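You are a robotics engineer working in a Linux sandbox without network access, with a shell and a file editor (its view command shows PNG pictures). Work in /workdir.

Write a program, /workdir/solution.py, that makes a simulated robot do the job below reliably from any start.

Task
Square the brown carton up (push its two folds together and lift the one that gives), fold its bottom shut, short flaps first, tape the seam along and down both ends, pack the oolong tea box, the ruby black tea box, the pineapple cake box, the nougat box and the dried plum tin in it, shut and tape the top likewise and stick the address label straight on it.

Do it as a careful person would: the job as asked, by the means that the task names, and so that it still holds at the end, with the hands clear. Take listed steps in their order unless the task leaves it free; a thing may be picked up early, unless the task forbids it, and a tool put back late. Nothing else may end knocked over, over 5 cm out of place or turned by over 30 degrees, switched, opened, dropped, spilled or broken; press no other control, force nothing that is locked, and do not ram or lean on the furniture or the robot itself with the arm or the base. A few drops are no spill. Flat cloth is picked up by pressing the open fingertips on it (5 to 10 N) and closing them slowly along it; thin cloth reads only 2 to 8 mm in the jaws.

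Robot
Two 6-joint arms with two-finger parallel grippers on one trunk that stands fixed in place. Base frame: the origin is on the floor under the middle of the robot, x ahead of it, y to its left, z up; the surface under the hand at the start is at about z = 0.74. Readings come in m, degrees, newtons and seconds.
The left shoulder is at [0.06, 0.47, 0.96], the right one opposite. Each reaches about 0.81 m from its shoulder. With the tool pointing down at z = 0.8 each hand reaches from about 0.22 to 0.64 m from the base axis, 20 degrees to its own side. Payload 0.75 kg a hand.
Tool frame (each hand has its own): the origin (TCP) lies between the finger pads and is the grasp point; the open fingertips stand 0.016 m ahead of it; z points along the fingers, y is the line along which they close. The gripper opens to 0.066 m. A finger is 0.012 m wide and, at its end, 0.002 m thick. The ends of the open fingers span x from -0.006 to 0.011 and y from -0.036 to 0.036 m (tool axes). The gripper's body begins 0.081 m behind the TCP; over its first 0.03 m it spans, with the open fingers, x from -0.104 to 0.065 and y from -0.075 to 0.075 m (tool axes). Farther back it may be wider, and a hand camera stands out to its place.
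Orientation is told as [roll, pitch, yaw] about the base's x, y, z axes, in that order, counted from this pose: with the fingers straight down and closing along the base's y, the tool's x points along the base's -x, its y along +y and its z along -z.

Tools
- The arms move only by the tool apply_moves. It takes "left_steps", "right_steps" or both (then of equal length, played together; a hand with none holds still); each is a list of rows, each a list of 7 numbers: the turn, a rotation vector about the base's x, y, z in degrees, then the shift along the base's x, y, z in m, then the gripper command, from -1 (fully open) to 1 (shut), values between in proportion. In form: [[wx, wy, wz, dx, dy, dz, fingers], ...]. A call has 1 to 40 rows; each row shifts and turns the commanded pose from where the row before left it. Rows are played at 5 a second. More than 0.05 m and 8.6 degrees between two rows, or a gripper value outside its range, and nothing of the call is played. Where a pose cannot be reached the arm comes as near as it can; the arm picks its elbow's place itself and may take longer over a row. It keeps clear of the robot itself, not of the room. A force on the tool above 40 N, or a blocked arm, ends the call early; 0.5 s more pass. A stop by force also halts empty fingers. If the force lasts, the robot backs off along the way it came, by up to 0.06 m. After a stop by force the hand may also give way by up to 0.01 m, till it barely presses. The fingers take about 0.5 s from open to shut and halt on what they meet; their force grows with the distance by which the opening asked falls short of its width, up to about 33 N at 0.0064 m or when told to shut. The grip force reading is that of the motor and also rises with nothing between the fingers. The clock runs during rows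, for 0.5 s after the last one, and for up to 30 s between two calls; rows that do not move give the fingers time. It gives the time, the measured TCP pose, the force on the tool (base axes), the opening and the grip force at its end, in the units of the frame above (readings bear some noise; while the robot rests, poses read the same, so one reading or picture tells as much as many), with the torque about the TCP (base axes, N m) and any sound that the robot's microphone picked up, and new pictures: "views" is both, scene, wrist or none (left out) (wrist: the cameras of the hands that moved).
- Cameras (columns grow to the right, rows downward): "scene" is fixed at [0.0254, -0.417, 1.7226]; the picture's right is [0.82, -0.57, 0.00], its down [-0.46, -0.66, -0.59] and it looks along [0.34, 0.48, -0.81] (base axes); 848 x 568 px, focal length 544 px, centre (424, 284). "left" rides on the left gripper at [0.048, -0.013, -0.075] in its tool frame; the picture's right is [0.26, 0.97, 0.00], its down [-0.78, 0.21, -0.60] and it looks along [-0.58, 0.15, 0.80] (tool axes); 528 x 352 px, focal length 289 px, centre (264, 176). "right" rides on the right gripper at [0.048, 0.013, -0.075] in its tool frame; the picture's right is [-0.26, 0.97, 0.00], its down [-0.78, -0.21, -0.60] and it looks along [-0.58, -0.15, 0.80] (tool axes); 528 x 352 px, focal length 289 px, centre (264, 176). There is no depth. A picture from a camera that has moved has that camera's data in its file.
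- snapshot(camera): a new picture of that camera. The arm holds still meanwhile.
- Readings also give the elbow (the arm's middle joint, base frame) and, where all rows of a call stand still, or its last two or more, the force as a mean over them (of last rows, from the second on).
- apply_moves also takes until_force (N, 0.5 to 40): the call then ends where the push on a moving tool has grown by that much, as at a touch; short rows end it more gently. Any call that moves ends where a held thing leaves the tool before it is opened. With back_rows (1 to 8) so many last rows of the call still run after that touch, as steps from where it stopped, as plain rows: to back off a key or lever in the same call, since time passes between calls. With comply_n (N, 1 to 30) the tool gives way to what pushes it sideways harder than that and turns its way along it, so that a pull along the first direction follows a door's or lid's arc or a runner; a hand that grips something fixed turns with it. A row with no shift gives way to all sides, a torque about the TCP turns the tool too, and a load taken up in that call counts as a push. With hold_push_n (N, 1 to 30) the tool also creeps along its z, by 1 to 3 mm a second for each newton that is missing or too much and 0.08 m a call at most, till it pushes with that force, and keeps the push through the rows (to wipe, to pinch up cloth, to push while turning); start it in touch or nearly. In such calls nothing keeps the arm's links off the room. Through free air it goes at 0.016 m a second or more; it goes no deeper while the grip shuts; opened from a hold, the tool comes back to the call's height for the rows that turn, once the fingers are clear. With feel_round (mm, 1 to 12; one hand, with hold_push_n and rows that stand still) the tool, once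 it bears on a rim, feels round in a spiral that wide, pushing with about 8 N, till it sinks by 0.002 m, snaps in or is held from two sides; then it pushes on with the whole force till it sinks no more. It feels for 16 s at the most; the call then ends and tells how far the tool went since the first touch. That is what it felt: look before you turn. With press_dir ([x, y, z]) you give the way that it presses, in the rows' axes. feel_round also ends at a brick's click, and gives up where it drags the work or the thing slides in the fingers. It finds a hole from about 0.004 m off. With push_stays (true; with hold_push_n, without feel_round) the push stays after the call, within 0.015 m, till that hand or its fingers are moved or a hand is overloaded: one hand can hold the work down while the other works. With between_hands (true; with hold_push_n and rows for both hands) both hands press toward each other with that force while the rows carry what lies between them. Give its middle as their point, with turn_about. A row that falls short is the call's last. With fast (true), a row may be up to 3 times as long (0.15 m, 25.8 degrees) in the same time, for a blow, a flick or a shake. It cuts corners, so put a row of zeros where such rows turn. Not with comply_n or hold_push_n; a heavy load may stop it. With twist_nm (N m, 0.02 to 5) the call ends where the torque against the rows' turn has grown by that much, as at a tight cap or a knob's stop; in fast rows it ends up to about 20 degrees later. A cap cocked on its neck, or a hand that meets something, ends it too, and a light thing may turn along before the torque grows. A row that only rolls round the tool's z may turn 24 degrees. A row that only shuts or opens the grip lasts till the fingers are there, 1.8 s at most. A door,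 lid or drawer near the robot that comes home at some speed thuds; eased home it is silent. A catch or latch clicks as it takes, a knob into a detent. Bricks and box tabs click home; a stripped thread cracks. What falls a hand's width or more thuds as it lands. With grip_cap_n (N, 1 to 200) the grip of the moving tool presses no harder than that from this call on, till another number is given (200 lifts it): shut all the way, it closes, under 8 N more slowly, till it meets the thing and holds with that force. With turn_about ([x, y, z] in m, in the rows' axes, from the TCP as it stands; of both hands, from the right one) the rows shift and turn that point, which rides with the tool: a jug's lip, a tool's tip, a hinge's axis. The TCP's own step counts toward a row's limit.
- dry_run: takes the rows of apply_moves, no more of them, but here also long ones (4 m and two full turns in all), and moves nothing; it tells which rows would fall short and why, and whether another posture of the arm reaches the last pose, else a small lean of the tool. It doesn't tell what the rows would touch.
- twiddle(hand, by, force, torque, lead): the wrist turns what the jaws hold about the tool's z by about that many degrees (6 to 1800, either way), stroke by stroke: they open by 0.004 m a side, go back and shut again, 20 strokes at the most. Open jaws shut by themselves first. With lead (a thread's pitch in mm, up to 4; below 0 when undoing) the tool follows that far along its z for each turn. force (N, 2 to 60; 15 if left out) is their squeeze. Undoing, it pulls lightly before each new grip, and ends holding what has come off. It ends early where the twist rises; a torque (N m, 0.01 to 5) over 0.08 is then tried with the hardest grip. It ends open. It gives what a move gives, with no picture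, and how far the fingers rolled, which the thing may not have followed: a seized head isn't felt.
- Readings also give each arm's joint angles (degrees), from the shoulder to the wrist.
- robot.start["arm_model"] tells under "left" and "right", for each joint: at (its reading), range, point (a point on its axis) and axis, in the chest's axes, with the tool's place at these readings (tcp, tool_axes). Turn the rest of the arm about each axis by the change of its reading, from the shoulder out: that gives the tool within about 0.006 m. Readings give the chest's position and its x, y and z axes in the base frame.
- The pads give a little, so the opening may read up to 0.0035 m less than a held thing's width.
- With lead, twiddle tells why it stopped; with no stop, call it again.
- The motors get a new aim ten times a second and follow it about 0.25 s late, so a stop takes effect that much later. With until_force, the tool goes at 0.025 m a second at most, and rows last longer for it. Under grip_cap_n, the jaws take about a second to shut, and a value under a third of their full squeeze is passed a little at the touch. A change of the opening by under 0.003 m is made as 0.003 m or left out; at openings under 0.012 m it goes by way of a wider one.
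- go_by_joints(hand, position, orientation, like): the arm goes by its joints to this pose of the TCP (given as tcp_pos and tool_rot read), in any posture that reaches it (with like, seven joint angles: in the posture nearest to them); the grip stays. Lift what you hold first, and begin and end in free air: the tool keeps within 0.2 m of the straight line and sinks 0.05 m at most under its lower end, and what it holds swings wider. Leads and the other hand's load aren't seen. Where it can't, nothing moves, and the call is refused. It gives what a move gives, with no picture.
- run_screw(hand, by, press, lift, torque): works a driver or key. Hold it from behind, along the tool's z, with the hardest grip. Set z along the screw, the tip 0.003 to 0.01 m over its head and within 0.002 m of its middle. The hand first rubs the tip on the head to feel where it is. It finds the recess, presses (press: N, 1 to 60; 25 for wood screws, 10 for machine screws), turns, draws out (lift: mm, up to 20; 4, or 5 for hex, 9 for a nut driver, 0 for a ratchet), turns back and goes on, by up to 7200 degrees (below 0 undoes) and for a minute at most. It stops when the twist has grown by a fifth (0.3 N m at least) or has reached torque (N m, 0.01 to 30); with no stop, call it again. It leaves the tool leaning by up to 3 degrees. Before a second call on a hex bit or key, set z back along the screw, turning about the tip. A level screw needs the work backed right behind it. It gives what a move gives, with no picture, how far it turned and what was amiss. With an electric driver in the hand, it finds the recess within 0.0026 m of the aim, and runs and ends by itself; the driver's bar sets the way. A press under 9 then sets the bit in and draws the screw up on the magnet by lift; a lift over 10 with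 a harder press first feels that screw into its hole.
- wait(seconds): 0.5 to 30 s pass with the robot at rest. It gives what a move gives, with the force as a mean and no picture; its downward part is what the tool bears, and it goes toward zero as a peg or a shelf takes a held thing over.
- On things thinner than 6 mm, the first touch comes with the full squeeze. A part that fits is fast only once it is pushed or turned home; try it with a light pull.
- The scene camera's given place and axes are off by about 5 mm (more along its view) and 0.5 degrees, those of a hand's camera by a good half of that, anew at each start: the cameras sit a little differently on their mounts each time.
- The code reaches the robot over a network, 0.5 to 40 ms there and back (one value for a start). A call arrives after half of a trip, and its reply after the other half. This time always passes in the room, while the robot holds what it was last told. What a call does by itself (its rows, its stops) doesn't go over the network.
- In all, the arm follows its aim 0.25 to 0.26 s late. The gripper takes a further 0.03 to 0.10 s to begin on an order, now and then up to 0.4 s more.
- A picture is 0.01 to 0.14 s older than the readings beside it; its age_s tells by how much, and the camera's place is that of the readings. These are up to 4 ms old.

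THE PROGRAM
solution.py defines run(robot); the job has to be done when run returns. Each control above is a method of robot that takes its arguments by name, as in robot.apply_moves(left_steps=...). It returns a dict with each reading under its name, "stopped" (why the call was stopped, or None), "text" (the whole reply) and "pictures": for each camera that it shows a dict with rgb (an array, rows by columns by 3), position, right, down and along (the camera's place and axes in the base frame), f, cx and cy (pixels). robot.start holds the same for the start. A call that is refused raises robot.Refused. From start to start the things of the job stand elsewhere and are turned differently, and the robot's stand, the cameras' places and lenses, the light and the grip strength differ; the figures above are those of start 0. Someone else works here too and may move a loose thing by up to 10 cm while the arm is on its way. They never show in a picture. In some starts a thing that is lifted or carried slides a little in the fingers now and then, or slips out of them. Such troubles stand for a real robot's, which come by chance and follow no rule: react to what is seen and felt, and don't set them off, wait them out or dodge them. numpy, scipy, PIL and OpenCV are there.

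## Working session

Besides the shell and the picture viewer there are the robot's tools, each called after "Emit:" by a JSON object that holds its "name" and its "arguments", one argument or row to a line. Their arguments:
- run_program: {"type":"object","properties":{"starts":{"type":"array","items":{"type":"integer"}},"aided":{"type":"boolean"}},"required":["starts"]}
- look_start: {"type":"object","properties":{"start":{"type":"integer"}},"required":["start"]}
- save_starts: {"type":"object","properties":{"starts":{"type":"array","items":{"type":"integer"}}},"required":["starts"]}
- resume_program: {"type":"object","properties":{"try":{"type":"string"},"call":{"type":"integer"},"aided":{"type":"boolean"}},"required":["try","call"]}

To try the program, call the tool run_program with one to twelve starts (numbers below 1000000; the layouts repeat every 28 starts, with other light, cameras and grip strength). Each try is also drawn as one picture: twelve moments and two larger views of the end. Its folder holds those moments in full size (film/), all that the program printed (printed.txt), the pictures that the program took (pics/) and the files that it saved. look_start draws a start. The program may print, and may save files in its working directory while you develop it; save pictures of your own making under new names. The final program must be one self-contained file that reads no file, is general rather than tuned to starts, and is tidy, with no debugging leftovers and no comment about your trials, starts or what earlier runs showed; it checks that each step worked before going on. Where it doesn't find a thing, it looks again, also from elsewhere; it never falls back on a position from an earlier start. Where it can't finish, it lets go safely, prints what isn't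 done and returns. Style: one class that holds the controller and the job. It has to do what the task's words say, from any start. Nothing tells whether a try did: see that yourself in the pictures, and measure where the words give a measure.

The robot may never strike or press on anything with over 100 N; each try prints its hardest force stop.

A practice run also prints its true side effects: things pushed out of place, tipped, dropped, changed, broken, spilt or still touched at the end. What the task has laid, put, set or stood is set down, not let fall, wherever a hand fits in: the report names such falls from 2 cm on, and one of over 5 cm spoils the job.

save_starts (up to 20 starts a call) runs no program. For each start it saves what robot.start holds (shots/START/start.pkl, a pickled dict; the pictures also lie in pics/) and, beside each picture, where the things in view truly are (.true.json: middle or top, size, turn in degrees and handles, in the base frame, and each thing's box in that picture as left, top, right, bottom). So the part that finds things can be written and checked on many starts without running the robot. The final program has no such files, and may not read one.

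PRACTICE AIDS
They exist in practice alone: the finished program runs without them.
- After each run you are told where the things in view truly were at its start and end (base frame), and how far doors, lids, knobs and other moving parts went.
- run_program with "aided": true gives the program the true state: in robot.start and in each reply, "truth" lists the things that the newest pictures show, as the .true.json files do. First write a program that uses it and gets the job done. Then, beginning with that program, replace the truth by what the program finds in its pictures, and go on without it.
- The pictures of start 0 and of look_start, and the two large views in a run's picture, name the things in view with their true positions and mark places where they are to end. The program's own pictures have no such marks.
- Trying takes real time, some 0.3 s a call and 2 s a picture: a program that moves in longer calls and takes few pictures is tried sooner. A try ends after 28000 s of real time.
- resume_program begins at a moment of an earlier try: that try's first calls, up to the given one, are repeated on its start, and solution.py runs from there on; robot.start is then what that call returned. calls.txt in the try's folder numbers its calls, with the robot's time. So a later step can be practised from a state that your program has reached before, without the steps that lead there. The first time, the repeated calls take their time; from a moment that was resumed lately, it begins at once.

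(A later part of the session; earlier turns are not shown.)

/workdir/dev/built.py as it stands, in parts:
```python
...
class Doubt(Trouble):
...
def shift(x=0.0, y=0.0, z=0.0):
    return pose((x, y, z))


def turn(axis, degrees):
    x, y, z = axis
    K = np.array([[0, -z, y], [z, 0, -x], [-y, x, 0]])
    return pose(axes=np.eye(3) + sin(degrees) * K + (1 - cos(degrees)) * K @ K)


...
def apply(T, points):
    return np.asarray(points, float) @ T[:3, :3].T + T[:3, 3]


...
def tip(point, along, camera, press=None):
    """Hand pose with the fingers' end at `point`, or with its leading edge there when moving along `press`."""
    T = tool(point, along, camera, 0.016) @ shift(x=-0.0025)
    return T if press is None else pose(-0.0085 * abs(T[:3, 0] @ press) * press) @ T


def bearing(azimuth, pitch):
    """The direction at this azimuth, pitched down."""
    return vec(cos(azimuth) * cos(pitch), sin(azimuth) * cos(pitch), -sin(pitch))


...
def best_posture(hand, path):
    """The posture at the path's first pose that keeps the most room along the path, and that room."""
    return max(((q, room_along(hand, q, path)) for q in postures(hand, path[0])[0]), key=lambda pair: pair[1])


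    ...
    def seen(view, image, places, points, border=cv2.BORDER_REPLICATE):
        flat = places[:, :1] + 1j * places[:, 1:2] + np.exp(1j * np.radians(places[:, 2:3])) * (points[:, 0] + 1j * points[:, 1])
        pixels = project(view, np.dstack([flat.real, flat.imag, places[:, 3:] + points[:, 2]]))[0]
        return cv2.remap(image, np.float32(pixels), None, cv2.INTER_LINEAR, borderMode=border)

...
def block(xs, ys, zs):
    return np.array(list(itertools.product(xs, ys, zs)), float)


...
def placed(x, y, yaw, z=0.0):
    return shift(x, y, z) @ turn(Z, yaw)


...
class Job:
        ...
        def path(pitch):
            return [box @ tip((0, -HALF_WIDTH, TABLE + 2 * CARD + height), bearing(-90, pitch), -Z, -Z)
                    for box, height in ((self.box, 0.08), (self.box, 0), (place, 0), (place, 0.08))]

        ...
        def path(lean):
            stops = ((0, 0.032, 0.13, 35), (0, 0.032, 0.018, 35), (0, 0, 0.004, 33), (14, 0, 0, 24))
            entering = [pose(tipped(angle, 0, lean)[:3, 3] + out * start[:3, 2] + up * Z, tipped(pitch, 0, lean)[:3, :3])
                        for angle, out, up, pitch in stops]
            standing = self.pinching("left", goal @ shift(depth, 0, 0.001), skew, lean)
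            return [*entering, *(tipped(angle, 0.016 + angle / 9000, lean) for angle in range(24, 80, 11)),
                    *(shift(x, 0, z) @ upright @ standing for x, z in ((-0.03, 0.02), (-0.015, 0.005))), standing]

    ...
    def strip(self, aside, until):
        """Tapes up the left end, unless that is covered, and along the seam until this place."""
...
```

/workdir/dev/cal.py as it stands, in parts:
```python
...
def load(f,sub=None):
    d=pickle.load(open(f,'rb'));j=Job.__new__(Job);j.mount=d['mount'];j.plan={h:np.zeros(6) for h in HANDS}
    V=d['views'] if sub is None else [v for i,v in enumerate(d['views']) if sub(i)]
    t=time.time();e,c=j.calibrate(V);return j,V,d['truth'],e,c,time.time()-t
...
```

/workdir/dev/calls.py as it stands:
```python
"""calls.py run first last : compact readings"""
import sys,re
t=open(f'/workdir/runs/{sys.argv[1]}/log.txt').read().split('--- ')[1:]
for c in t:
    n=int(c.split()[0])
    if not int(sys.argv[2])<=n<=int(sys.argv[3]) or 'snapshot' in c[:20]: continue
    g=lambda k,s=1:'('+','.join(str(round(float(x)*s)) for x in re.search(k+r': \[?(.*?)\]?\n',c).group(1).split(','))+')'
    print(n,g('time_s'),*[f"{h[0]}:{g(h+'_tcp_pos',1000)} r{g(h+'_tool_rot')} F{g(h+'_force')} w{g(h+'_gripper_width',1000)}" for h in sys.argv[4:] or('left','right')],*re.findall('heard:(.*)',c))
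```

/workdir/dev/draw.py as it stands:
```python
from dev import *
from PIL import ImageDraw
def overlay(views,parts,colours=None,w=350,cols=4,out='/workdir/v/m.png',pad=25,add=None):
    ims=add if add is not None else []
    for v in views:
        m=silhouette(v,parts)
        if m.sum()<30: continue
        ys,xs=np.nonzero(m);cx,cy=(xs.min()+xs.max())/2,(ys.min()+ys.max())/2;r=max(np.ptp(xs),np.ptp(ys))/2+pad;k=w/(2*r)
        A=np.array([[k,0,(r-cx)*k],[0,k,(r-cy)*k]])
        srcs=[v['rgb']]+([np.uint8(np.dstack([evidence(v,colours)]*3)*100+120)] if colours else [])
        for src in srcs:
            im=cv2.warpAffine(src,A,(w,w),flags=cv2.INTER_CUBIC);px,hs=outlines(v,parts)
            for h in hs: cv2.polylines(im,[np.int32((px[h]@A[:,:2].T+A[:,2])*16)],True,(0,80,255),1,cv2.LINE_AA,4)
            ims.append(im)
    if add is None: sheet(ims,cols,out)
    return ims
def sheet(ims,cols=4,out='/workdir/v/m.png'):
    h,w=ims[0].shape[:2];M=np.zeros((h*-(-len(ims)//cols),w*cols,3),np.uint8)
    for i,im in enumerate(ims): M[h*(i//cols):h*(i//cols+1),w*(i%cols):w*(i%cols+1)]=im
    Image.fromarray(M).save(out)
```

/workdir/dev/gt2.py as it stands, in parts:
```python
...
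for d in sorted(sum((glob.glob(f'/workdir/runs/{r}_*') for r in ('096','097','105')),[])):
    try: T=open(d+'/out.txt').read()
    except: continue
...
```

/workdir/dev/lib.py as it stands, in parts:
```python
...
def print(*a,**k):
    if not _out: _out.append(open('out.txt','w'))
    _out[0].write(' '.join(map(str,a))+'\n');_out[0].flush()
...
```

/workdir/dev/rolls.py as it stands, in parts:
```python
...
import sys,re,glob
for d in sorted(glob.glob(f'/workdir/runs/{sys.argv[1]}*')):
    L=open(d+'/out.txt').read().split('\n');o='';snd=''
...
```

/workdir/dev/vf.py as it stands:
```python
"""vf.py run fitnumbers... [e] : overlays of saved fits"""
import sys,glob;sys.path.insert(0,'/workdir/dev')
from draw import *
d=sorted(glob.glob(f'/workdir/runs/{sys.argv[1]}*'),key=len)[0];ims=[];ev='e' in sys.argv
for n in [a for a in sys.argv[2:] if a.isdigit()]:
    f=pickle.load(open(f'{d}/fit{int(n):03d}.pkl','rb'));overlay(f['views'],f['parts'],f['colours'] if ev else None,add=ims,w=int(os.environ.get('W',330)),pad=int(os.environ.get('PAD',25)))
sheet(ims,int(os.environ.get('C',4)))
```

View /workdir/runs/106_start153/film.png

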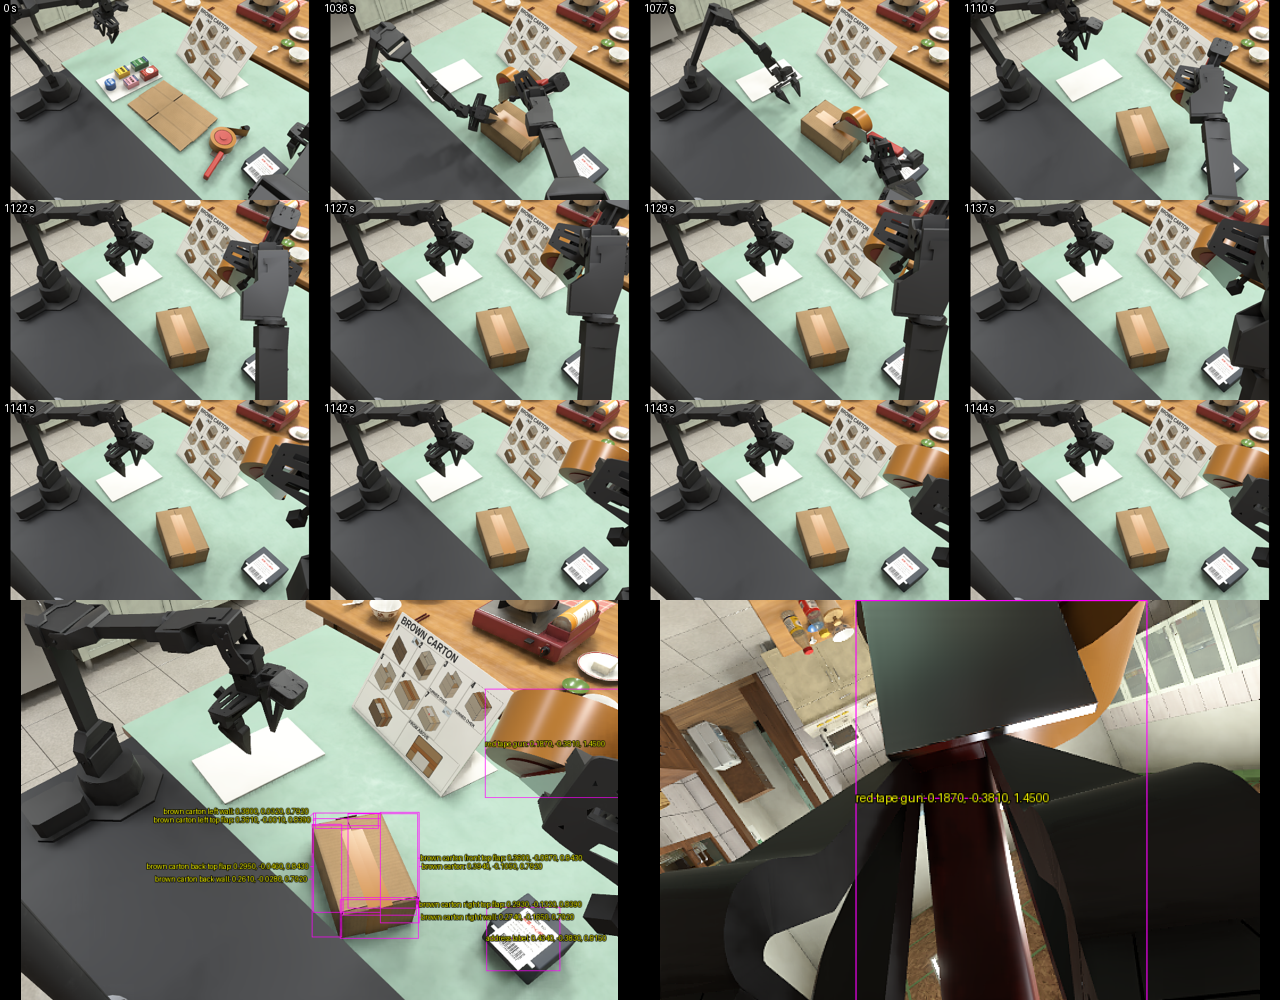

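```bash
cd /workdir; cat > dev/seg.py <<'E'
"""seg.py run from-regex count [occurrence] : compact log"""
import sys,re,glob
d=sorted(glob.glob(f'/workdir/runs/{sys.argv[1]}*'),key=len)[0];L=open(d+'/out.txt').read().split('\n')
hits=[i for i,l in enumerate(L) if re.search(sys.argv[2],l)];i=hits[int(sys.argv[4]) if len(sys.argv)>4 else 0];out=[];prev=''
for l in L[i:]:
    if l.startswith('       '):
        if prev.startswith('[') and out: out[-1]+=' '+re.sub(r' in\(.*','',l.strip())
    elif 'in hand' not in l: out.append(re.sub(r' r\([^)]*\)','',l.strip()))
    prev=l
    if len(out)>int(sys.argv[3]): break
print('\n'.join(o[:190] for o in out))
E
for r in 106_start146 106_start156 106_start153; do for k in 0 2; do echo "== $r $k"; python3 dev/seg.py $r " strip l:" 9 $k | cut -c1-150; done; done 2>&1 | head -64
```

```text
== 106_start146 0
[246] 360s strip l:(340,-58,942) e(0,-4,19) F(-1,4,13) w19 carton(314,-127,866,-92,90) GUN (-4,-218,976) phi=47 bank=-1 skew=-3 | b=-29 p=-6.4
[248] 365s hover r:(386,-28,1119) e(0,3,0) F(-3,-6,-8) w23 GUN (-2,155,878) phi=70 bank=-1 skew=1 | b=-29 p=-6.2
[253] !! heard: rip
[253] 369s roll r:(380,-28,1132) e(-7,5,7) F(-5,-5,-10) w23 GUN (-6,127,884) phi=76 bank=-0 skew=-2 | b=-28 p=5.3
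[255] !! heard: rip, rip
[255] 372s roll r:(383,-59,1154) e(-7,8,-1) F(5,14,1) w23 GUN (-6,125,911) phi=69 bank=-1 skew=-2 | b=-28 p=5.0
[257] 375s roll r:(390,-102,1154) e(-3,2,1) F(5,9,1) w23 GUN (5,121,924) phi=60 bank=0 skew=-1 | b=-28 p=5.3
[259] !! heard: rip
[259] 379s roll r:(381,-155,1139) e(-2,0,10) F(4,4,2) w23 GUN (2,108,929) phi=50 bank=1 skew=-1 | b=-28 p=5.1
[261] !! heard: rip
== 106_start146 2
[649] 894s strip l:(328,-4,868) e(1,-4,18) F(-4,5,14) w19 carton(458,-70,792,-88,90) GUN (-13,-215,894) phi=47 bank=-1 skew=3 | b=-30 p=-7.0
[651] 899s hover r:(370,29,1039) e(-3,0,-1) F(-2,-7,-6) w23 GUN (1,155,799) phi=70 bank=0 skew=2 | b=-29 p=-6.3
[654] !! heard: rip
[654] 902s roll r:(365,33,1047) e(-8,7,2) F(-4,-6,-8) w22 GUN (3,126,801) phi=78 bank=2 skew=-1 | b=-28 p=4.8
[656] !! heard: rip, rip
[656] 905s roll r:(375,1,1071) e(-6,9,-4) F(5,14,-1) w23 GUN (12,127,829) phi=70 bank=2 skew=1 | b=-27 p=5.4
[658] 908s roll r:(378,-36,1072) e(-4,7,-3) F(4,11,-2) w23 GUN (15,126,841) phi=61 bank=2 skew=1 | b=-28 p=5.4
[660] !! heard: rip
[660] 911s roll r:(376,-86,1057) e(-3,8,5) F(4,11,-1) w23 GUN (13,123,849) phi=49 bank=2 skew=2 | b=-27 p=5.8
[662] 914s roll r:(376,-124,1054) e(0,7,17) F(3,6,4) w23
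== 106_start156 0
[240] 360s strip l:(346,-70,942) e(-1,-4,19) F(-1,3,13) w19 carton(318,-138,866,-91,90) GUN (1,-219,972) phi=47 bank=-1 skew=0 | b=-26 p=-6.4
[242] 365s hover r:(392,-41,1121) e(-2,0,2) F(-4,-7,-8) w23 GUN (-2,150,877) phi=70 bank=-1 skew=1 | b=-26 p=-6.0
[245] !! heard: rip
[245] 368s roll r:(390,-37,1126) e(-4,7,2) F(-5,-5,-11) w23 GUN (-6,124,874) phi=77 bank=-1 skew=-0 | b=-26 p=5.3
[247] !! heard: rip, rip
[247] 371s roll r:(395,-68,1152) e(-4,9,0) F(6,14,1) w23 GUN (-1,125,906) phi=69 bank=-1 skew=-2 | b=-26 p=5.6
[249] 374s roll r:(397,-109,1153) e(-1,6,2) F(4,8,1) w23 GUN (6,123,919) phi=60 bank=0 skew=-1 | b=-26 p=5.5
[251] !! heard: rip
[251] 377s roll r:(391,-158,1135) e(0,7,8) F(4,9,0) w23 GUN (2,117,924) phi=49 bank=0 skew=-0 | b=-26 p=5.5
[253] 380s roll r:(389,-197,1131) e(2,3,18) F(3,4,6) w23
== 106_start156 2
[643] 905s strip l:(329,-3,867) e(3,-5,17) F(-4,6,16) w18 GUN (0,-222,894) phi=47 bank=-1 skew=1 | b=-28 p=-6.1
[645] 910s hover r:(375,30,1046) e(-1,2,1) F(-4,-8,-6) w23 GUN (6,151,802) phi=70 bank=-0 skew=1 | b=-28 p=-6.4
[648] !! heard: rip
[648] 913s roll r:(369,31,1053) e(-7,6,3) F(-4,-5,-8) w23 GUN (-1,125,803) phi=76 bank=-0 skew=1 | b=-28 p=5.8
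[650] !! heard: rip, rip
[650] 916s roll r:(377,-1,1078) e(-6,7,-1) F(4,14,-1) w23 GUN (8,124,832) phi=69 bank=-0 skew=0 | b=-28 p=5.6
[652] 919s roll r:(382,-42,1080) e(-2,4,3) F(4,10,-1) w23 GUN (13,122,847) phi=59 bank=0 skew=1 | b=-28 p=5.8
[654] !! heard: rip
[654] 922s roll r:(375,-90,1062) e(-3,5,9) F(3,9,0) w23 GUN (9,115,851) phi=49 bank=1 skew=-0 | b=-28 p=5.4
[656] 925s roll r:(374,-128,1057) e(0,4,17) F(2,4,5) w23
== 106_start153 0
[239] 352s strip l:(358,-50,943) e(3,-5,20) F(-1,3,14) w19 carton(322,-115,866,-92,90) GUN (13,-207,975) phi=47 bank=2 skew=-3 | b=-36 p=-6.6
[241] 357s hover r:(398,-18,1122) e(-1,-1,2) F(-3,-5,-7) w23 GUN (9,159,874) phi=70 bank=2 skew=2 | b=-33 p=-7.1
[244] 360s roll r:(394,-15,1128) e(-5,6,3) F(-4,-6,-9) w23 GUN (3,128,872) phi=78 bank=2 skew=-2 | b=-34 p=4.5
[246] 361s hover r:(408,-16,1120) e(1,2,-4) F(6,8,-2) w22 GUN (10,181,872) phi=66 bank=0 skew=0 | b=-35 p=-0.9
[249] 364s roll r:(402,-20,1136) e(-5,6,7) F(-5,-6,-8) w23 GUN (8,127,878) phi=77 bank=1 skew=-1 | b=-35 p=4.2
[251] 366s hover r:(391,-17,1123) e(0,0,-1) F(4,9,-1) w22 GUN (-3,184,876) phi=65 bank=1 skew=-0 | b=-35 p=-1.1
[253] 368s roll r:(387,-20,1136) e(-4,5,7) F(-4,-6,-10) w23 GUN (-3,128,876) phi=77 bank=2 skew=-2 | b=-34 p=4.8
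[255] 370s hover r:(398,-17,1127) e(-1,0,-1) F(5,8,-1) w22 GUN (1,185,877) phi=65 bank=0 skew=0 | b=-36 p=-1.2
[257] !! heard: rip
[257] 372s roll r:(394,-21,1139) e(-5,5,7) F(-5,-7,-9) w23
== 106_start153 2
[634] 882s strip l:(343,-6,868) e(1,-5,19) F(-4,6,17) w18 GUN (-1,-210,905) phi=46 bank=3 skew=2 | b=-33 p=-6.6
[636] 887s hover r:(384,30,1050) e(-1,0,6) F(-3,-6,-6) w23 GUN (22,158,804) phi=70 bank=4 skew=3 | b=-29 p=-6.7
[640] 891s roll r:(379,32,1050) e(-6,6,1) F(-4,-6,-7) w23 GUN (10,127,796) phi=78 bank=3 skew=1 | b=-30 p=4.9
[642] 892s hover r:(393,31,1040) e(0,0,-8) F(5,9,-3) w22 GUN (22,175,794) phi=66 bank=2 skew=2 | b=-31 p=-1.6
[645] 896s roll r:(387,28,1061) e(-6,5,8) F(-5,-6,-8) w23 GUN (19,127,806) phi=77 bank=3 skew=1 | b=-31 p=4.9
[647] 897s hover r:(377,30,1048) e(0,0,0) F(3,8,-2) w22 GUN (6,181,802) phi=65 bank=2 skew=2 | b=-31 p=-1.1
[649] 900s roll r:(371,27,1061) e(-6,5,8) F(-5,-6,-8) w23 GUN (4,127,803) phi=77 bank=3 skew=1 | b=-31 p=4.6
[651] 901s hover r:(384,29,1051) e(0,-1,0) F(4,9,-3) w22 GUN (15,181,803) phi=65 bank=2 skew=2 | b=-31 p=-0.9
```

```bash
cd /workdir; python3 dev/seg.py 106_start156 "SAVED ruby" 32; python3 dev/seg.py 106_start156 "SAVED closed2" 50; grep -n "def \|^[A-Z]* *=" dev/sim.py
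```

```text
SAVED ruby call 407
fit52 card n2 (373,66,-2,90,-55,-59,-55,-55) q0.49 sd(1,1,0,1,2,2,2,1)
fit53 card n2 (373,66,-2,90,-55,-59,-55,-55) q0.49 sd(1,1,0,1,2,2,2,1)
fit54 yellow n2 (68,52,34) (11,62,-1,2) c0.27 q0.77
-> (423,528,766) -1 guess (412,467,764)
[417] 618s approach l:(372,531,829) e(2,1,0) F(1,0,2) w66
fit55 yellow n2 (68,52,34) (-1,0,-1,0) c0.50 q0.80
-> (422,528,766) -3 guess (423,528,766)
[422] 622s pick l:(411,527,816) e(0,-2,1) F(-4,-2,1) w66
[424] 624s descend l:(420,529,787) e(1,0,1) F(-4,0,2) w66
[425] 625s descend l:(423,528,777) e(1,0,2) F(-4,0,2) w66
[427] 630s pick l:(423,528,955) e(0,0,-1) F(1,0,-4) w48
[428] 634s set_down l:(372,69,955) e(0,-1,0) F(-4,4,-2) w48
[429] 636s set_down l:(372,31,916) e(0,0,1) F(-4,5,-1) w48
fit56 card n2 (373,67,-2,90,-55,-59,-55,-56) q0.49 sd(1,1,0,0,2,3,2,1)
fit57 card n2 (373,67,-2,90,-55,-59,-55,-56) q0.49 sd(1,1,0,0,2,3,2,1)
fit58 yellow n1 (68,52,34) (-3,-2,3,0) c0.83 q0.62
-> (370,34,905) -89 guess (372,31,905)
[432] 638s set_down l:(374,28,915) e(1,0,0) F(-5,6,-2) w48
[433] 640s set_down l:(362,28,847) e(1,0,-1) F(0,0,1) w48
[434] 641s set_down l:(341,-6,804) e(1,0,1) F(-5,6,1) w48
[435] 643s set_down l:(342,-8,788) e(2,-3,7) F(-6,6,6) w47
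[436] !! heard: crack
[437] 648s set_down l:(376,68,954) e(2,0,-1) F(5,-5,0) w55 carton(452,57,792,-91,90) tea(414,6,766,-180,0) cake(334,-6,764,169,0) tea(414,120,766,-1,0)
SAVED pineapple call 438
fit59 card n2 (374,62,-1,90,-54,-57,-56,-53) q0.52 sd(1,0,0,1,2,2,1,1)
fit60 card n2 (374,62,-1,90,-54,-57,-56,-53) q0.53 sd(1,0,0,1,2,2,1,1)
fit61 pink n2 (68,52,34) (6,-33,-3,2) c0.61 q0.73
-> (418,434,766) -3 guess (412,467,764)
[448] 660s approach l:(374,437,838) e(2,0,3) F(0,1,3) w66
fit62 pink n2 (68,52,34) (0,0,0,0) c0.70 q0.74
-> (418,434,766) -3 guess (418,434,766)
[452] 664s pick l:(412,435,815) e(0,0,-1) F(-4,0,2) w66
SAVED closed2 call 715
fit91 white n2 (393,-333,-13,816) q0.34 sd(2,1,1,3)
fit92 white n2 (364,-329,-12,820) q0.91 sd(0,1,1,1)
swing right (74,22,122,123,-91,-119)
[721] 999s approach r:(292,-270,834) e(1,2,0) F(-1,-4,3) w30
fit93 white n3 (364,-327,-13,816) q0.61 sd(0,0,0,0)
fit94 white n3 (364,-327,-13,816) q0.61 sd(0,0,0,0)
[725] 1001s take_label r:(313,-291,820) e(0,1,0) F(0,2,2) w30
[728] 1006s take_label r:(313,-292,855) e(0,-1,1) F(1,4,-5) w0 label(360,-332,836,-106,20)
[730] 1007s take_label r:(313,-294,881) e(-1,-2,1) F(2,5,-4) w0 label(356,-330,850,-106,32)
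[732] 1008s take_label r:(314,-293,949) e(1,-1,0) F(-1,-1,-3) w0 label(359,-329,920,-106,29)
fit95 card n2 (371,62,0,89,83,92,83,91) q0.78 sd(0,1,0,1,3,4,2,4)
fit96 card n2 (371,62,0,89,83,92,83,91) q0.78 sd(0,1,0,1,3,4,3,4)
[739] 1019s stick_label r:(325,16,968) e(0,0,0) F(-3,-4,1) w0 label(344,67,939,-1,31)
fit97 white n1 (386,-344,-13,816) q0.17 sd(1,4,3,3)
fit98 white n1 (386,-344,-13,816) q0.17 sd(1,4,3,3)
fit99 white n1 (386,-344,-13,816) q0.17 sd(2,5,3,7)
fit100 white n1 (386,-344,-13,816) q0.17 sd(2,5,3,7)
[742] 1021s stick_label r:(327,15,918) e(2,-2,0) F(0,2,1) w0 label(345,65,888,-1,32)
[745] 1025s stick_label r:(325,6,861) e(0,2,7) F(-4,-6,8) w0 label(347,63,854,0,9)
[747] 1030s stick_label l:(350,101,868) e(4,-3,13) F(0,3,17) w0
[750] 1034s stick_label r:(307,-29,872) e(1,0,-1) F(3,4,-3) w12 label(347,63,849,0,9)
[752] 1036s stick_label
swing right (49,22,88,38,46,-64)
[756] 1042s rub_label l:(380,163,863) e(9,-4,16) F(-3,2,16) w66
[758] 1048s rub_label r:(351,-3,883) e(2,-1,-1) F(-1,-1,-3) w0
[760] 1054s rub_label r:(350,-1,885) e(1,1,2) F(0,0,-2) w28
[762] 1059s rub_label r:(349,-2,884) e(0,0,0) F(-1,0,-3) w56
[764] 1060s rub_label
fit101 card n3 (371,62,0,90,82,92,82,91) q0.76 sd(0,1,0,1,2,4,2,4)
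fit102 card n3 (371,62,0,90,82,92,82,91) q0.76 sd(0,1,0,1,2,4,2,4)
fit103 white n3 (347,65,90,847) q0.65 sd(1,1,1,1)
fit104 white n3 (347,65,90,847) q0.65 sd(1,1,1,1)
SAVED labelled call 771

8:START=pickle.load(open('/workdir/shots/0/start.pkl','rb'));MOUNT=pickle.load(open('/workdir/runs/059_start0/survey.pkl','rb'))['mount']
10:def layout(n):
18:LAY=[layout(n) for n in range(28)]
19:def caps(h,T,q,op):
23:TT=np.linspace(0,1,14)[:,None]
24:def cloud(cs): return np.concatenate([a+TT*(b-a) for _,a,b,_ in cs]),np.repeat([c[3] for c in cs],len(TT)),np.repeat([c[0] for c in cs],len(TT))
27:    def __init__(s,cx,cy,v,d):
30:    def bind(s,job):
32:    def out(s):
41:    def check(s,h,room):
66:    def obstacles(s):
75:    def apply_moves(s,**k):
80:    def go_by_joints(s,hand,position,orientation,like):
83:    def wait(s,seconds): s.t+=seconds;return s.out()
84:    def snapshot(s,**k): return s.out()
85:    def answer(s,job,name,guess):
107:    def new(s,robot,state=None): init(s,robot,state);robot.bind(s)
```

```bash
cd /workdir; grep -l crack runs/*/out.txt; sed -n '435,438p' runs/106_start156/calls.txt | cut -c1-260; python3 dev/calls.py 106_start156 433 437 left | cut -c1-220; echo; python3 dev/seg.py 106_start146 "stick_label r" 14 | grep -v fit; grep -h "GUN" runs/106_start153/out.txt | grep -oE "b=.*" | tail -150 | uniq | awk 'NR%4==0' | head -24 | tr '\n' ';'; sed -n 19,26p dev/sim.py;  sed -n 41,74p dev/sim.py
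```

```text
runs/106_start156/out.txt
435 643.2 s apply_moves
436 644.6 s apply_moves
437 648.1 s apply_moves
438 648.2 s snapshot
433 (640) l:(361,27,844) r(-9,-18,-91) F(0,0,1) w(48)
434 (641) l:(339,-7,801) r(-18,-17,-88) F(-5,6,1) w(48)
435 (643) l:(340,-9,785) r(-18,-18,-88) F(-6,6,6) w(47)
436 (645) l:(341,-9,783) r(-18,-18,-88) F(-5,5,5) w(55)  crack
437 (648) l:(375,66,951) r(-1,-18,-94) F(5,-5,0) w(55)

[746] 1009s stick_label r:(327,-35,964) e(0,-1,-5) F(-1,-5,0) w0 label(349,17,935,1,31)
[749] 1011s stick_label r:(327,-35,919) e(1,-2,0) F(0,1,3) w0 label(349,16,889,1,32)
[751] 1015s stick_label r:(328,-45,859) e(1,1,6) F(-4,-5,6) w0 label(354,13,853,2,9)
[753] 1020s stick_label l:(346,51,866) e(1,-3,12) F(-2,5,15) w0 label(354,14,852,2,3)
[756] 1024s stick_label r:(305,-77,870) e(0,-1,-2) F(2,4,-4) w12 label(354,13,848,2,0)
[758] 1025s stick_label label(354,13,845,2,0)
swing right (44,16,96,42,48,-74)
[762] 1032s rub_label l:(375,114,862) e(6,-4,15) F(-3,3,13) w66
[764] 1037s rub_label r:(352,-52,882) e(0,0,-2) F(0,0,-4) w0
[766] 1043s rub_label r:(352,-53,882) e(0,0,-1) F(0,0,-3) w28 label(354,10,845,3,0) carton(451,11,792,-87,90)
[768] 1048s rub_label r:(354,-51,883) e(1,1,-1) F(0,0,-4) w56
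b=-34 p=4.8 in(143,-7,219);b=-36 p=3.2 in(150,-15,217);b=-37 p=6.2 in(152,-4,214);b=-38 p=-0.7 in(150,-36,211);b=-36 p=-6.4 in(143,-60,211);b=-37 p=-11.4 in(142,-84,205);b=-37 p=-7.0 in(143,-63,211);b=-32 p=4.5 in(130,-14,213);b=-31 p=-6.4 in(123,-61,208);b=-33 p=-7.5 in(127,-65,205);b=-33 p=-8.9 in(127,-69,204);b=-33 p=-7.0 in(125,-60,206);b=-33 p=-7.0 in(125,-61,205);b=-31 p=-1.6 in(130,-36,219);b=-31 p=-0.9 in(132,-34,224);b=-31 p=5.0 in(130,-9,228);b=-31 p=6.2 in(128,-6,227);b=-31 p=-1.4 in(127,-38,222);b=-32 p=-1.5 in(127,-38,222);b=-27 p=-5.9 in(78,-51,179);b=-26 p=-1.4 in(74,-38,181);b=-26 p=-1.5 in(72,-38,181);b=-26 p=-7.5 in(76,-55,177);b=-28 p=-3.4 in(84,-43,177);def caps(h,T,q,op):
    a=lambda *p:apply(T,p);_,_,pts=links(h,q);s=-SIDE[h]
    return [('rail',a(0,-.058,-.088),a(0,.058,-.088),.022),('stalk',a(0,0,-.09),a(-.095,0,-.09),.011),('cam',a(.05,.013*s,-.09),a(.06,.013*s,-.11),.03),
            ('body',a(0,0,-.11),a(0,0,-.2),.036),('fore',pts[3],pts[2],.036),*[('finger',a(0,k*(op/2+.003),.01),a(0,k*(op/2+.012),-.07),.008) for k in(-1,1)]]
TT=np.linspace(0,1,14)[:,None]
def cloud(cs): return np.concatenate([a+TT*(b-a) for _,a,b,_ in cs]),np.repeat([c[3] for c in cs],len(TT)),np.repeat([c[0] for c in cs],len(TT))
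class Sim:
    class Refused(Exception): pass
    def check(s,h,room):
        f=sys._getframe(2)
        while f.f_code.co_name in('call','play','move','travel','settle','jaws','swing','glide','looks','locate','through','approach','descend','touch_down','roll','hover') : f=f.f_back
        if f.f_code.co_name not in('survey',): room=min(room,abs(s.q[h][4])-2)
        w=s.T[h][:3,3]-HAND*s.T[h][:3,2]
        k=f'{f.f_code.co_name}:{f.f_lineno}{h[0]}'
        if 'stick' in k and h=='right' and s.job.load[h]: s.stick=I(s.q[h])
        if room<4 and room<s.worst.get(k,(99,))[0]: s.worst[k]=(round(room),I(s.q[h]))
        (p,r,n),(p2,r2,n2)=[cloud(caps(g,s.T[g],s.q[g],s.job.opening[g])) for g in(h,HANDS[h=='left'])]
        D=np.linalg.norm(p[:,None]-p2,axis=2)-r[:,None]-r2;i,j=np.unravel_index(D.argmin(),D.shape)
        if D[i,j]<.014 and D[i,j]*1000<s.worst.get(k+'X',(99,))[0]: s.worst[k+'X']=(round(D[i,j]*1000),str(n[i]),str(n2[j]))
        stack=[x.name for x in traceback.extract_stack()]
        for name,B,half in s.obstacles():
            if name=='feeder' and h=='right' and s.job.load['right']=='tape gun':
                pl=getattr(s,'pl',0);Gp=apply(s.T[h]@s.job.in_hand(play=-PLAY),np.c_[np.linspace(0,-.13,14),np.zeros(14),np.zeros(14)])
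                Dg=np.linalg.norm(np.maximum(np.abs(apply(inverse(B),Gp))-half-(.02,0,0),0),axis=1).min()-.012
                if Dg<.02 and Dg*1000<s.worst.get(k+'GF',(99,))[0] and 'gun' not in k: s.worst[k+'GF']=(round(Dg*1000),I(Gp[0]*1000))
            if name=='gun' and s.job.load['right']=='tape gun': continue
            if name=='gun' and any(x in stack for x in('take_gun','put_gun_back','tack','strip','push_box','tape_right_end','hover')): continue
            if name=='goods' and ('pack' in stack or getattr(s,'packed',0)): s.packed=1;continue
            D=np.linalg.norm(np.maximum(np.abs(apply(inverse(B),p))-half,0),axis=1)-r;i=D.argmin()
            if name=='feeder' and 'take_label' in stack and n[i]=='finger': continue
            if D[i]<.008 and D[i]*1000<s.worst.get(k+name,(99,))[0]: s.worst[k+name]=(round(D[i]*1000),str(n[i]))
        d=over_ledge(s.T[h])
        if d<6 and d<s.worst.get(k+'P',(99,))[0]: s.worst[k+'P']=(round(d),I(s.T[h][:3,3]*1000))
    def obstacles(s):
        if not hasattr(s,'obs'):
            d=s.d;s.obs=[]
            if 'red tape gun' in d:
                G=placed(*d['red tape gun'],.769);s.obs+=[('gun',G@shift(.039,.01),(.05,.05,.029)),('gun',G@shift(-.085,-.018),(.065,.011,.014)),('gun',G@shift(.11,-.035),(.04,.028,.029))]
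            if 'address label' in d: s.obs+=[('feeder',placed(*d['address label'],.777)@shift(0,.027),(.06,.059,.038))]
            s.obs+=[('goods',placed(*d[n],.766),(GOODS[n][1][1]/2,GOODS[n][1][0]/2,.019)) for n in GOODS if n in d]
            s.obs+=[('table',shift(s.cx+.3,0,.72),(.51,1,.02))]*0
        return s.obs
```

```bash
cd /workdir; ls runs/106_start156/pics | tail -4; ls runs/106_start156/film; python3 dev/vf.py 106_start156 104
```

```text
793_scene.json
793_scene.png
794_scene.json
794_scene.png
00_0s.png
01_834s.png
02_883s.png
03_929s.png
04_952s.png
05_970s.png
06_999s.png
07_1008s.png
08_1021s.png
09_1036s.png
10_1059s.png
11_1066s.png
```

View /workdir/v/m.png

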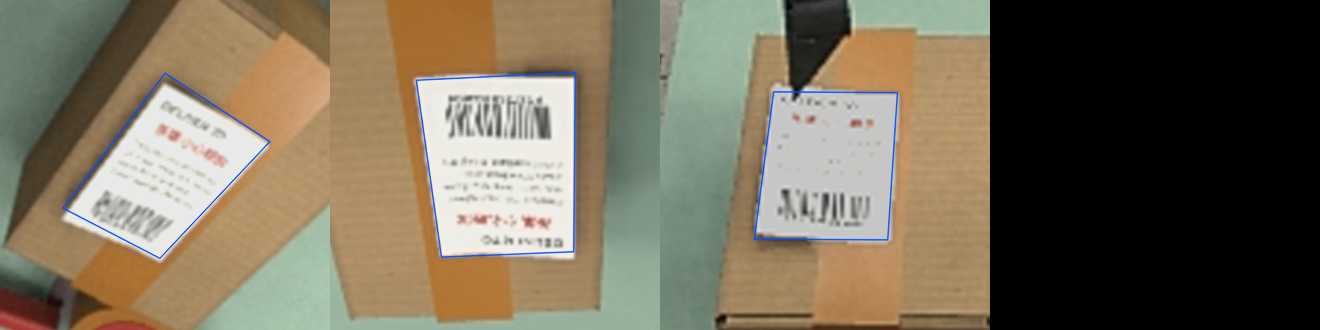

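```bash
cd /workdir; for f in $(grep -l "stick_label" runs/09[4-9]*/out.txt runs/10*/out.txt); do echo -n "$(echo $f | cut -d/ -f2): "; sed -n '/SAVED closed2/,$p' $f | grep -E "stick_label|label\(|rub_label" | awk '/stick_label/{s=1} s' | grep -oE "label\([0-9,-]+\)|r:\([0-9,-]+\) e\([0-9,-]+\)" | sed -E 's/label\([0-9-]+,[0-9-]+,([0-9]+),[0-9-]+,([0-9-]+)\)/\1@\2/; s/r:\([0-9-]+,[0-9-]+,([0-9]+)\) e\([0-9-]+,[0-9-]+,([0-9-]+)\)/[\1 \2]/' | tail -n +3 | head -12 | tr '\n' ' '; echo; done; grep -n "def see" -A22 dev/dev.py | cut -c1-210; python3 - <<'E'
import json,glob
f=sorted(glob.glob('/workdir/runs/106_start156/fit104.pkl'))[0]
import pickle;print(pickle.load(open(f,'rb'))['truth'].get('address label'))
E
```

```text
095_start12: 
095_start2: 
096_start1: [858 4] 853@8 853@4 [870 -3] 850@0 [968 -2] [807 1] 845@0 845@0 
096_start2: [859 6] 853@6 852@0 [872 0] 850@0 [968 -2] [806 0] 845@0 845@0 
096_start24: [862 9] 854@11 854@9 [876 4] 850@0 [966 -2] [807 1] 845@0 845@0 845@0 
096_start3: [858 5] 852@9 [873 2] 849@9 [968 0] [807 0] 845@0 845@0 845@0 
096_start5: [861 7] 853@10 854@5 [870 -2] 847@5 [964 -4] [807 0] 845@0 845@0 
096_start8: [857 3] 851@2 851@0 [868 -5] 846@0 [965 -4] [807 1] 845@0 845@0 
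097_start35: [916 -2] 883@33 [860 7] 852@6 852@4 [869 -4] 850@0 846@0 [883 -1] 845@0 [883 -1] [882 -2] 
097_start38: [919 1] 890@33 [857 4] 852@8 852@0 [869 -3] 855@0 845@0 [882 -2] [882 -2] 845@0 [881 -3] 
097_start39: [886 -33] 867@23 [859 5] 852@9 [871 -1] 849@9 [881 -2] [882 -2] 849@9 [881 -3] 
097_start41: [887 -31] 859@34 859@34 859@34 854@31 [870 0] 845@26 844@25 843@23 [887 0] 853@42 855@41 
097_start45: [920 1] 889@33 [859 5] 853@6 853@0 [868 -5] 850@0 845@0 [883 -1] [882 -2] 845@0 [883 -1] 
097_start47: [914 -4] 888@33 [858 4] 854@10 855@8 [871 -1] 845@0 [883 -1] [883 -1] [883 -1] 845@0 
097_start49: [854 0] [872 -1] [884 1] [883 -1] [882 -2] [882 -2] [884 0] [884 0] [883 -1] [883 -1] [884 0] [883 -1] 
097_start52: [915 -3] 883@32 [865 12] 855@11 [872 1] 846@4 845@1 [885 1] [885 1] [886 2] 845@0 
106_start146: [919 0] 889@32 [859 6] 853@9 852@3 [870 -2] 848@0 845@0 [882 -2] [882 -1] 845@0 [883 -1] 
106_start156: [918 0] 888@32 [861 7] 854@9 [872 -1] 849@9 [883 -1] [885 2] [884 0] 
49:    def see(s,tag='',pic=False,cam='scene'):
50-        s.pic(cam) if pic else s.call('snapshot',camera=cam)
51-        if FAKE: return
52-        o='';old=s.__dict__.setdefault('told',{})
53-        for n,t in sorted(s.truth.items()):
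54-            if n not in s.fresh or n==GUN or 'inside' in n: continue
55-            if 'now' in t:
56-                if abs(t['now']-old.get(n,90 if 'wall' in n else 0))>1.5: o+=f"{''.join(w[0] for w in n.replace('back','K').split()[2:])}={t['now']:.0f} ";old[n]=t['now']
57-            elif 'centre' in t:
58-                v=vec(*t['centre'],t['yaw']/1000,t.get('tilt',0)/1000)
59-                if n not in old and n!='brown carton': old[n]=v
60-                if np.abs(v-old.get(n,0)).max()>.0015: o+=f"{n.split()[-2] if 'box' in n else n.split()[-1]}{I(v*1000)} ";old[n]=v
61-        o+=s.gunsay() if getattr(s,'armed',0) else ''
62-        if o: log('     ',tag,o)
63-    def truebox(s):
64-        """frame at the table under the standing carton's middle; x toward its back wall"""
65-        t=s.truth['brown carton'];B=turn(Z,t['yaw']+90);c=vec(*t['centre'])+.0768*B[:3,0]
66-        return shift(c[0],c[1],0)@B
67-    def gunpose(s,h='right'):
68-        t=s.truth[GUN];c=vec(*t['centre']);hd=vec(*t['handles'][0]);T=s.where(h)
69-        G0=(T@s.gin)[:3,:3] if getattr(s,'gin',None) is not None else np.column_stack([T[:3,2],T[:3,1],-T[:3,0]])
70-        vr=lambda w:Rotation.from_rotvec(w,degrees=True).as_matrix()
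71-        def f(w):
{'name': 'address label', 'centre': [0.347, 0.062, 0.849], 'size': [0.076, 0.114, 0.0], 'yaw': 0.0, 'tilt': 9, 'foot_top_z': [0.845, 0.853]}
```

```bash
cd /workdir; ls -t keep | head -5; ls runs/096_start3 | grep -v pkl | head; f=$(ls runs/096_start3/*.py 2>/dev/null | head -1); grep -rn "def rub_label" -A14 keep/*.py | grep -v v103 | tail -32 | cut -c1-190; python3 dev/seg.py 096_start3 "stick_label l" 22 | grep -v fit;  python3 dev/calls.py 106_start156 757 763 right | cut -c1-150
```

```text
v103.py
calls.txt
film
film.png
log.txt
out.txt
p01__scene.png
pics
printed.txt
solution.py
1652:    def rub_label(self):
1653-        """Strokes the label down with trailing fingers while the left hand holds the carton."""
1654-        stroke = [self.label_place @ tip((x, 0, height), bearing(0, 50), -Z)
1655-                  for x, height in ((0.047, 0.025), (0.047, -0.005), (-0.056, -0.005), (-0.056, 0.025))]
1656-        self.opening.update(left=OPEN, right=0)
1657-        self.travel([self.behind(-0.012, 0.05), self.behind(-0.02, 0)], [shift(z=0.08) @ stroke[-1], *stroke])
1658-        self.move(left=self.behind(-0.02, -0.009), speed=0.04)
1659-        for self.opening["right"] in (0, 0.028, 0.056):
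1660-            self.move(right=stroke, speed=0.06)
1661-        self.move(self.behind(0, 0.07), shift(z=0.08) @ stroke[-1])
1662-
1663-    def label(self):
1664-        if self.label_place is None:
1665-            if not self.load["right"]:
1666-                self.take_label()
[880] 1116s stick_label l:(335,73,867) e(3,-5,14) F(-1,6,19) w0
[883] 1121s stick_label r:(311,-61,873) e(-1,-1,2) F(2,3,-4) w12 label(344,44,849,0,9)
[885] 1122s stick_label r:(307,-90,968) e(0,-1,0) F(3,2,-3) w12
swing right (28,15,118,-103,-49,61)
[888] 1131s stick_label r:(365,-93,807) e(-1,0,0) F(-3,-2,2) w66
[890] 1136s stick_label l:(338,-8,881) e(0,-2,-3) F(0,0,-3) w0 label(349,31,845,3,0) carton(449,30,792,-88,90)
[892] 1142s stick_label l:(341,-8,882) e(2,-2,-2) F(0,0,-3) w28 label(352,31,845,3,0) carton(452,30,792,-88,90)
[894] 1148s stick_label l:(340,-8,882) e(2,-2,-3) F(0,0,-3) w56 label(354,31,845,3,0)
[896] 1151s stick_label
swing right (46,6,67,6,100,-54)
SAVED labelled call 909

758 (1048) r:(344,-5,874) r(-3,-37,97) F(-1,-1,-3) w(0)
760 (1054) r:(343,-4,876) r(-3,-38,98) F(0,0,-2) w(28)
762 (1059) r:(342,-5,875) r(-3,-38,98) F(-1,0,-3) w(56)
```

```bash
cd /workdir; cat > /tmp/c.py <<'E'
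import sys;sys.path.insert(0,'/workdir/dev')
from built import *
I=lambda v:tuple(int(round(x)) for x in v)
def parts(T,op):
    P={'rail':block((-.022,.022),(-.075,.075),(-.075,-.1)),'stalk':block((-.104,0),(-.011,.011),(-.08,-.1)),'cam':block((.03,.065),(-.04,.02),(-.07,-.12)),
     'tips':block((-.006,.011),(-op/2-.003,op/2+.003),(.016,)),'base':block((-.02,.02),(-op/2-.025,op/2+.025),(-.07,))}
    return {k:apply(T,v) for k,v in P.items()}
for x,az,p,roll,op in [(-.048,-35,35,45,.02),(-.055,-35,35,45,0),(-.055,-20,35,45,0),(-.055,-20,35,0,0),(-.055,-15,40,0,0),(-.055,-10,40,20,0),(-.055,-10,35,45,0),(-.055,0,40,0,0),(-.055,-20,30,70,0),(-.055,-20,30,90,0),(-.055,-20,30,-45,0)]:
    o=''
    for top,by in((.9185,-.128),(.9185,-.15),(.845,-.07)):
        B=placed(.385,by,0);T=tip((x,.06,top-.0),bearing(az,p),-Z)@turn(Z,roll)@shift(y=.011*(op>0))
        q,room=best_posture('left',[B@shift(z=.05)@T,B@T]);o+=f' room{room:.0f}{I(q)}'
    print(x,az,p,roll,op,{k:(round(v[:,0].max()*1000),round((v[:,2].min()-top)*1000)) for k,v in parts(T,op).items()},o)
E
python3 /tmp/c.py
```

```text
-0.048 -35 35 45 0.02 {'rail': (-43, 4), 'stalk': (-95, 57), 'cam': (-77, -3), 'tips': (-28, -5), 'base': (-69, 26)}  room26(-72, 24, 87, 59, 35, -32) room27(-73, 28, 81, 56, 37, -29) room22(-69, 22, 107, 87, 28, -63)
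-0.055 -35 35 45 0 {'rail': (-58, -2), 'stalk': (-110, 51), 'cam': (-92, -9), 'tips': (-51, -6), 'base': (-92, 25)}  room27(-74, 24, 88, 61, 36, -35) room28(-75, 28, 82, 58, 38, -32) room23(-72, 23, 108, 88, 29, -66)
-0.055 -20 35 45 0 {'rail': (-74, -2), 'stalk': (-106, 51), 'cam': (-112, -9), 'tips': (-51, -6), 'base': (-101, 25)}  room36(-78, 31, 78, 59, 53, -42) room32(-78, 35, 70, 58, 56, -39) room34(-76, 27, 99, 74, 45, -64)
-0.055 -20 35 0 0 {'rail': (-86, 36), 'stalk': (-68, 57), 'cam': (-129, -2), 'tips': (-49, -7), 'base': (-101, 35)}  room36(-78, 31, 78, 59, 53, -87) room32(-78, 35, 70, 58, 56, -84) room37(-76, 27, 99, 74, 45, -109)
-0.055 -15 40 0 0 {'rail': (-88, 44), 'stalk': (-57, 64), 'cam': (-131, 7), 'tips': (-49, -7), 'base': (-98, 42)}  room33(-77, 34, 69, 51, 61, -82) room29(-78, 38, 61, 50, 63, -79) room36(-76, 29, 93, 63, 49, -101)
-0.055 -10 40 20 0 {'rail': (-82, 25), 'stalk': (-66, 61), 'cam': (-127, 0), 'tips': (-49, -7), 'base': (-98, 36)}  room31(-78, 36, 64, 51, 66, -64) room26(-78, 42, 55, 50, 69, -61) room34(-76, 31, 89, 60, 54, -82)
-0.055 -10 35 45 0 {'rail': (-82, -2), 'stalk': (-97, 51), 'cam': (-121, -9), 'tips': (-50, -6), 'base': (-104, 25)}  room30(-79, 36, 68, 58, 65, -45) room26(-80, 41, 59, 56, 68, -42) room33(-78, 32, 91, 68, 55, -64)
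-0.055 0 40 0 0 {'rail': (-109, 44), 'stalk': (-60, 64), 'cam': (-139, 7), 'tips': (-50, -7), 'base': (-106, 42)}  room24(-79, 43, 52, 50, 78, -87) room8(-79, 51, 38, 49, 82, -82) room30(-78, 36, 81, 56, 64, -104)
-0.055 -20 30 70 0 {'rail': (-82, -20), 'stalk': (-126, 41), 'cam': (-102, -7), 'tips': (-50, -4), 'base': (-107, 19)}  room35(-79, 31, 81, 68, 53, -25) room31(-79, 35, 73, 66, 55, -22) room15(-77, 28, 101, 83, 47, -48)
-0.055 -20 30 90 0 {'rail': (-85, -17), 'stalk': (-127, 41), 'cam': (-92, 11), 'tips': (-49, 0), 'base': (-105, 24)}  room35(-79, 31, 81, 68, 53, -5) room31(-79, 35, 73, 66, 55, -2) room17(-77, 28, 101, 83, 47, -28)
-0.055 -20 30 -45 0 {'rail': (-108, -12), 'stalk': (-71, 43), 'cam': (-137, -7), 'tips': (-50, -6), 'base': (-110, 18)}  room35(-79, 31, 81, -112, -53, 40) room31(-79, 35, 73, -114, -55, 43) room27(-77, 28, 101, -97, -47, 17)
```

```bash
cd /workdir; cat dev/rolls.py | head -30; python3 - <<'E'
import re,glob,numpy as np,collections
rows=collections.defaultdict(list)
for f in sorted(sum((glob.glob(f'/workdir/runs/{r}_*/out.txt') for r in ('097','102','104','105','106')),[])):
    L=open(f).read().split('\n');top=0;seen=set();phase=None;k=0
    for i,l in enumerate(L):
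        if 'SAVED closed ' in l or 'SAVED dried' in l or 'folded2' in l: top=1
        if re.search(r'\] \d+s strip l:',l) and ' w1' in l and ('s',top) not in seen: phase='strip';k=0;seen.add(('s',top));R=[]
        elif phase=='strip' and re.search(r's strip r:',l):
            phase=None
            if len(R)>=8: rows[top].append(R[-8:]);print(f.split('/')[3],top,R)
        elif phase and re.search(r's roll r:',l):
            m=re.search(r'GUN \((-?\d+),',L[i+1])
            if m: R.append(int(m[1]))
for t in rows: print(t,np.median(rows[t],0),np.std(rows[t],0).round())
E
```

```text
"""rolls.py run : roller places per roll stop"""
import sys,re,glob
for d in sorted(glob.glob(f'/workdir/runs/{sys.argv[1]}*')):
    L=open(d+'/out.txt').read().split('\n');o='';snd=''
    for i,l in enumerate(L):
        if 'heard' in l: snd+=''.join(w[0] for w in re.findall('rip|snap',l))
        if 'in hand' in l:
            m=re.search(r'b=(\S+) p=(\S+) in\((.*)\)',L[i+1]);f=[x for x in L[i-6:i] if 'maroon' in x]
            o+=f"\n  est{l.split('hand ')[1]} {re.search(r'n3 (.*) sd',f[-1]).group(1) if f else ''} true({m.group(3)}) b{m.group(1)} p{m.group(2)}\n   " if m else ''
        if re.match(r'\[\d+\] \d+s (roll|hover)',l):
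            m=re.search(r'GUN \((\S+),(\S+),(\S+)\)',L[i+1])
            if m: o+=f"{m.group(1)}@{m.group(2)},{int(m.group(3))-918}{snd} "
            snd=''
        if '   taped' in l or 'FAILED' in l: o+='\n '+l[:70]
    print(d[14:],o)
097_start34 0 [-7, -4, 4, -1, 2, 2, 0, 0]
097_start35 0 [-12, -5, -3, -3, 3, 1, -2, 0]
097_start35 1 [6, 15, 16, 18, 22, 16, 13, 13]
097_start38 0 [-16, -8, -2, -5, -6, -2, -2, -2]
097_start38 1 [2, 10, 17, 18, 19, 15, 15, 16]
097_start39 0 [-3, 3, 9, 1, 5, -1, -2, 0]
097_start39 1 [-2, 1, 9, 6, 9, 4, 2, 3]
097_start41 0 [-7, -1, 0, -4, 7, 3, 3, 7]
097_start41 1 [-11, -3, 2, -2, 3, 2, 0, -1]
097_start45 0 [-8, -3, 5, -3, 1, -2, -4, -2]
097_start45 1 [-4, 0, 4, 2, 8, 1, 0, 1]
097_start47 0 [-13, -11, 2, -3, -3, 0, 0, 3]
097_start47 1 [-14, -9, 0, -8, -6, -3, -5, -6]
097_start49 0 [1, 5, 7, 2, 10, 4, 6, 8]
097_start49 1 [2, 5, 10, 8, 10, 4, 3, 3]
097_start52 0 [-2, 2, 7, 3, 8, 1, -1, 0]
097_start52 1 [10, 18, 21, 18, 26, 19, 17, 15]
102_start57 0 [-13, -11, -2, -7, -5, -5, -2, -4]
104_start114 0 [-18, -13, -4, -6, -8, -6, -3, -3]
104_start116 0 [-8, -5, 5, -3, 2, -1, -1, 0]
104_start135 0 [-15, -8, 2, -8, -2, -9, -8, -7]
105_start114 0 [-8, -6, -2, -2, -4, -5, 0, 0]
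105_start125 0 [-2, 1, 5, 0, 2, 4, 1, 2]
105_start125 1 [15, 23, 24, 22, 19, 12, 12, 13]
106_start146 0 [-6, -6, 5, 2, -2, -4, -1, -1]
106_start146 1 [3, 12, 15, 13, 17, 11, 11, 12]
106_start153 0 [3, 8, -3, 2, 6, 1, -4, -6, 10, 9, 9]
106_start153 1 [10, 19, 4, 11, 17, 18, 13, 19, 21, 16, 14]
106_start156 0 [-6, -1, 6, 2, 4, 0, -1, 0]
106_start156 1 [-1, 8, 13, 9, 11, 7, 5, 5]
0 [-7.5 -4.5  3.  -3.   1.5 -0.5 -1.   0. ] [6. 5. 4. 3. 5. 4. 4. 4.]
1 [ 2.   9.  14.  11.  14.   9.   8.   8.5] [8. 9. 7. 9. 9. 7. 7. 7.]
```

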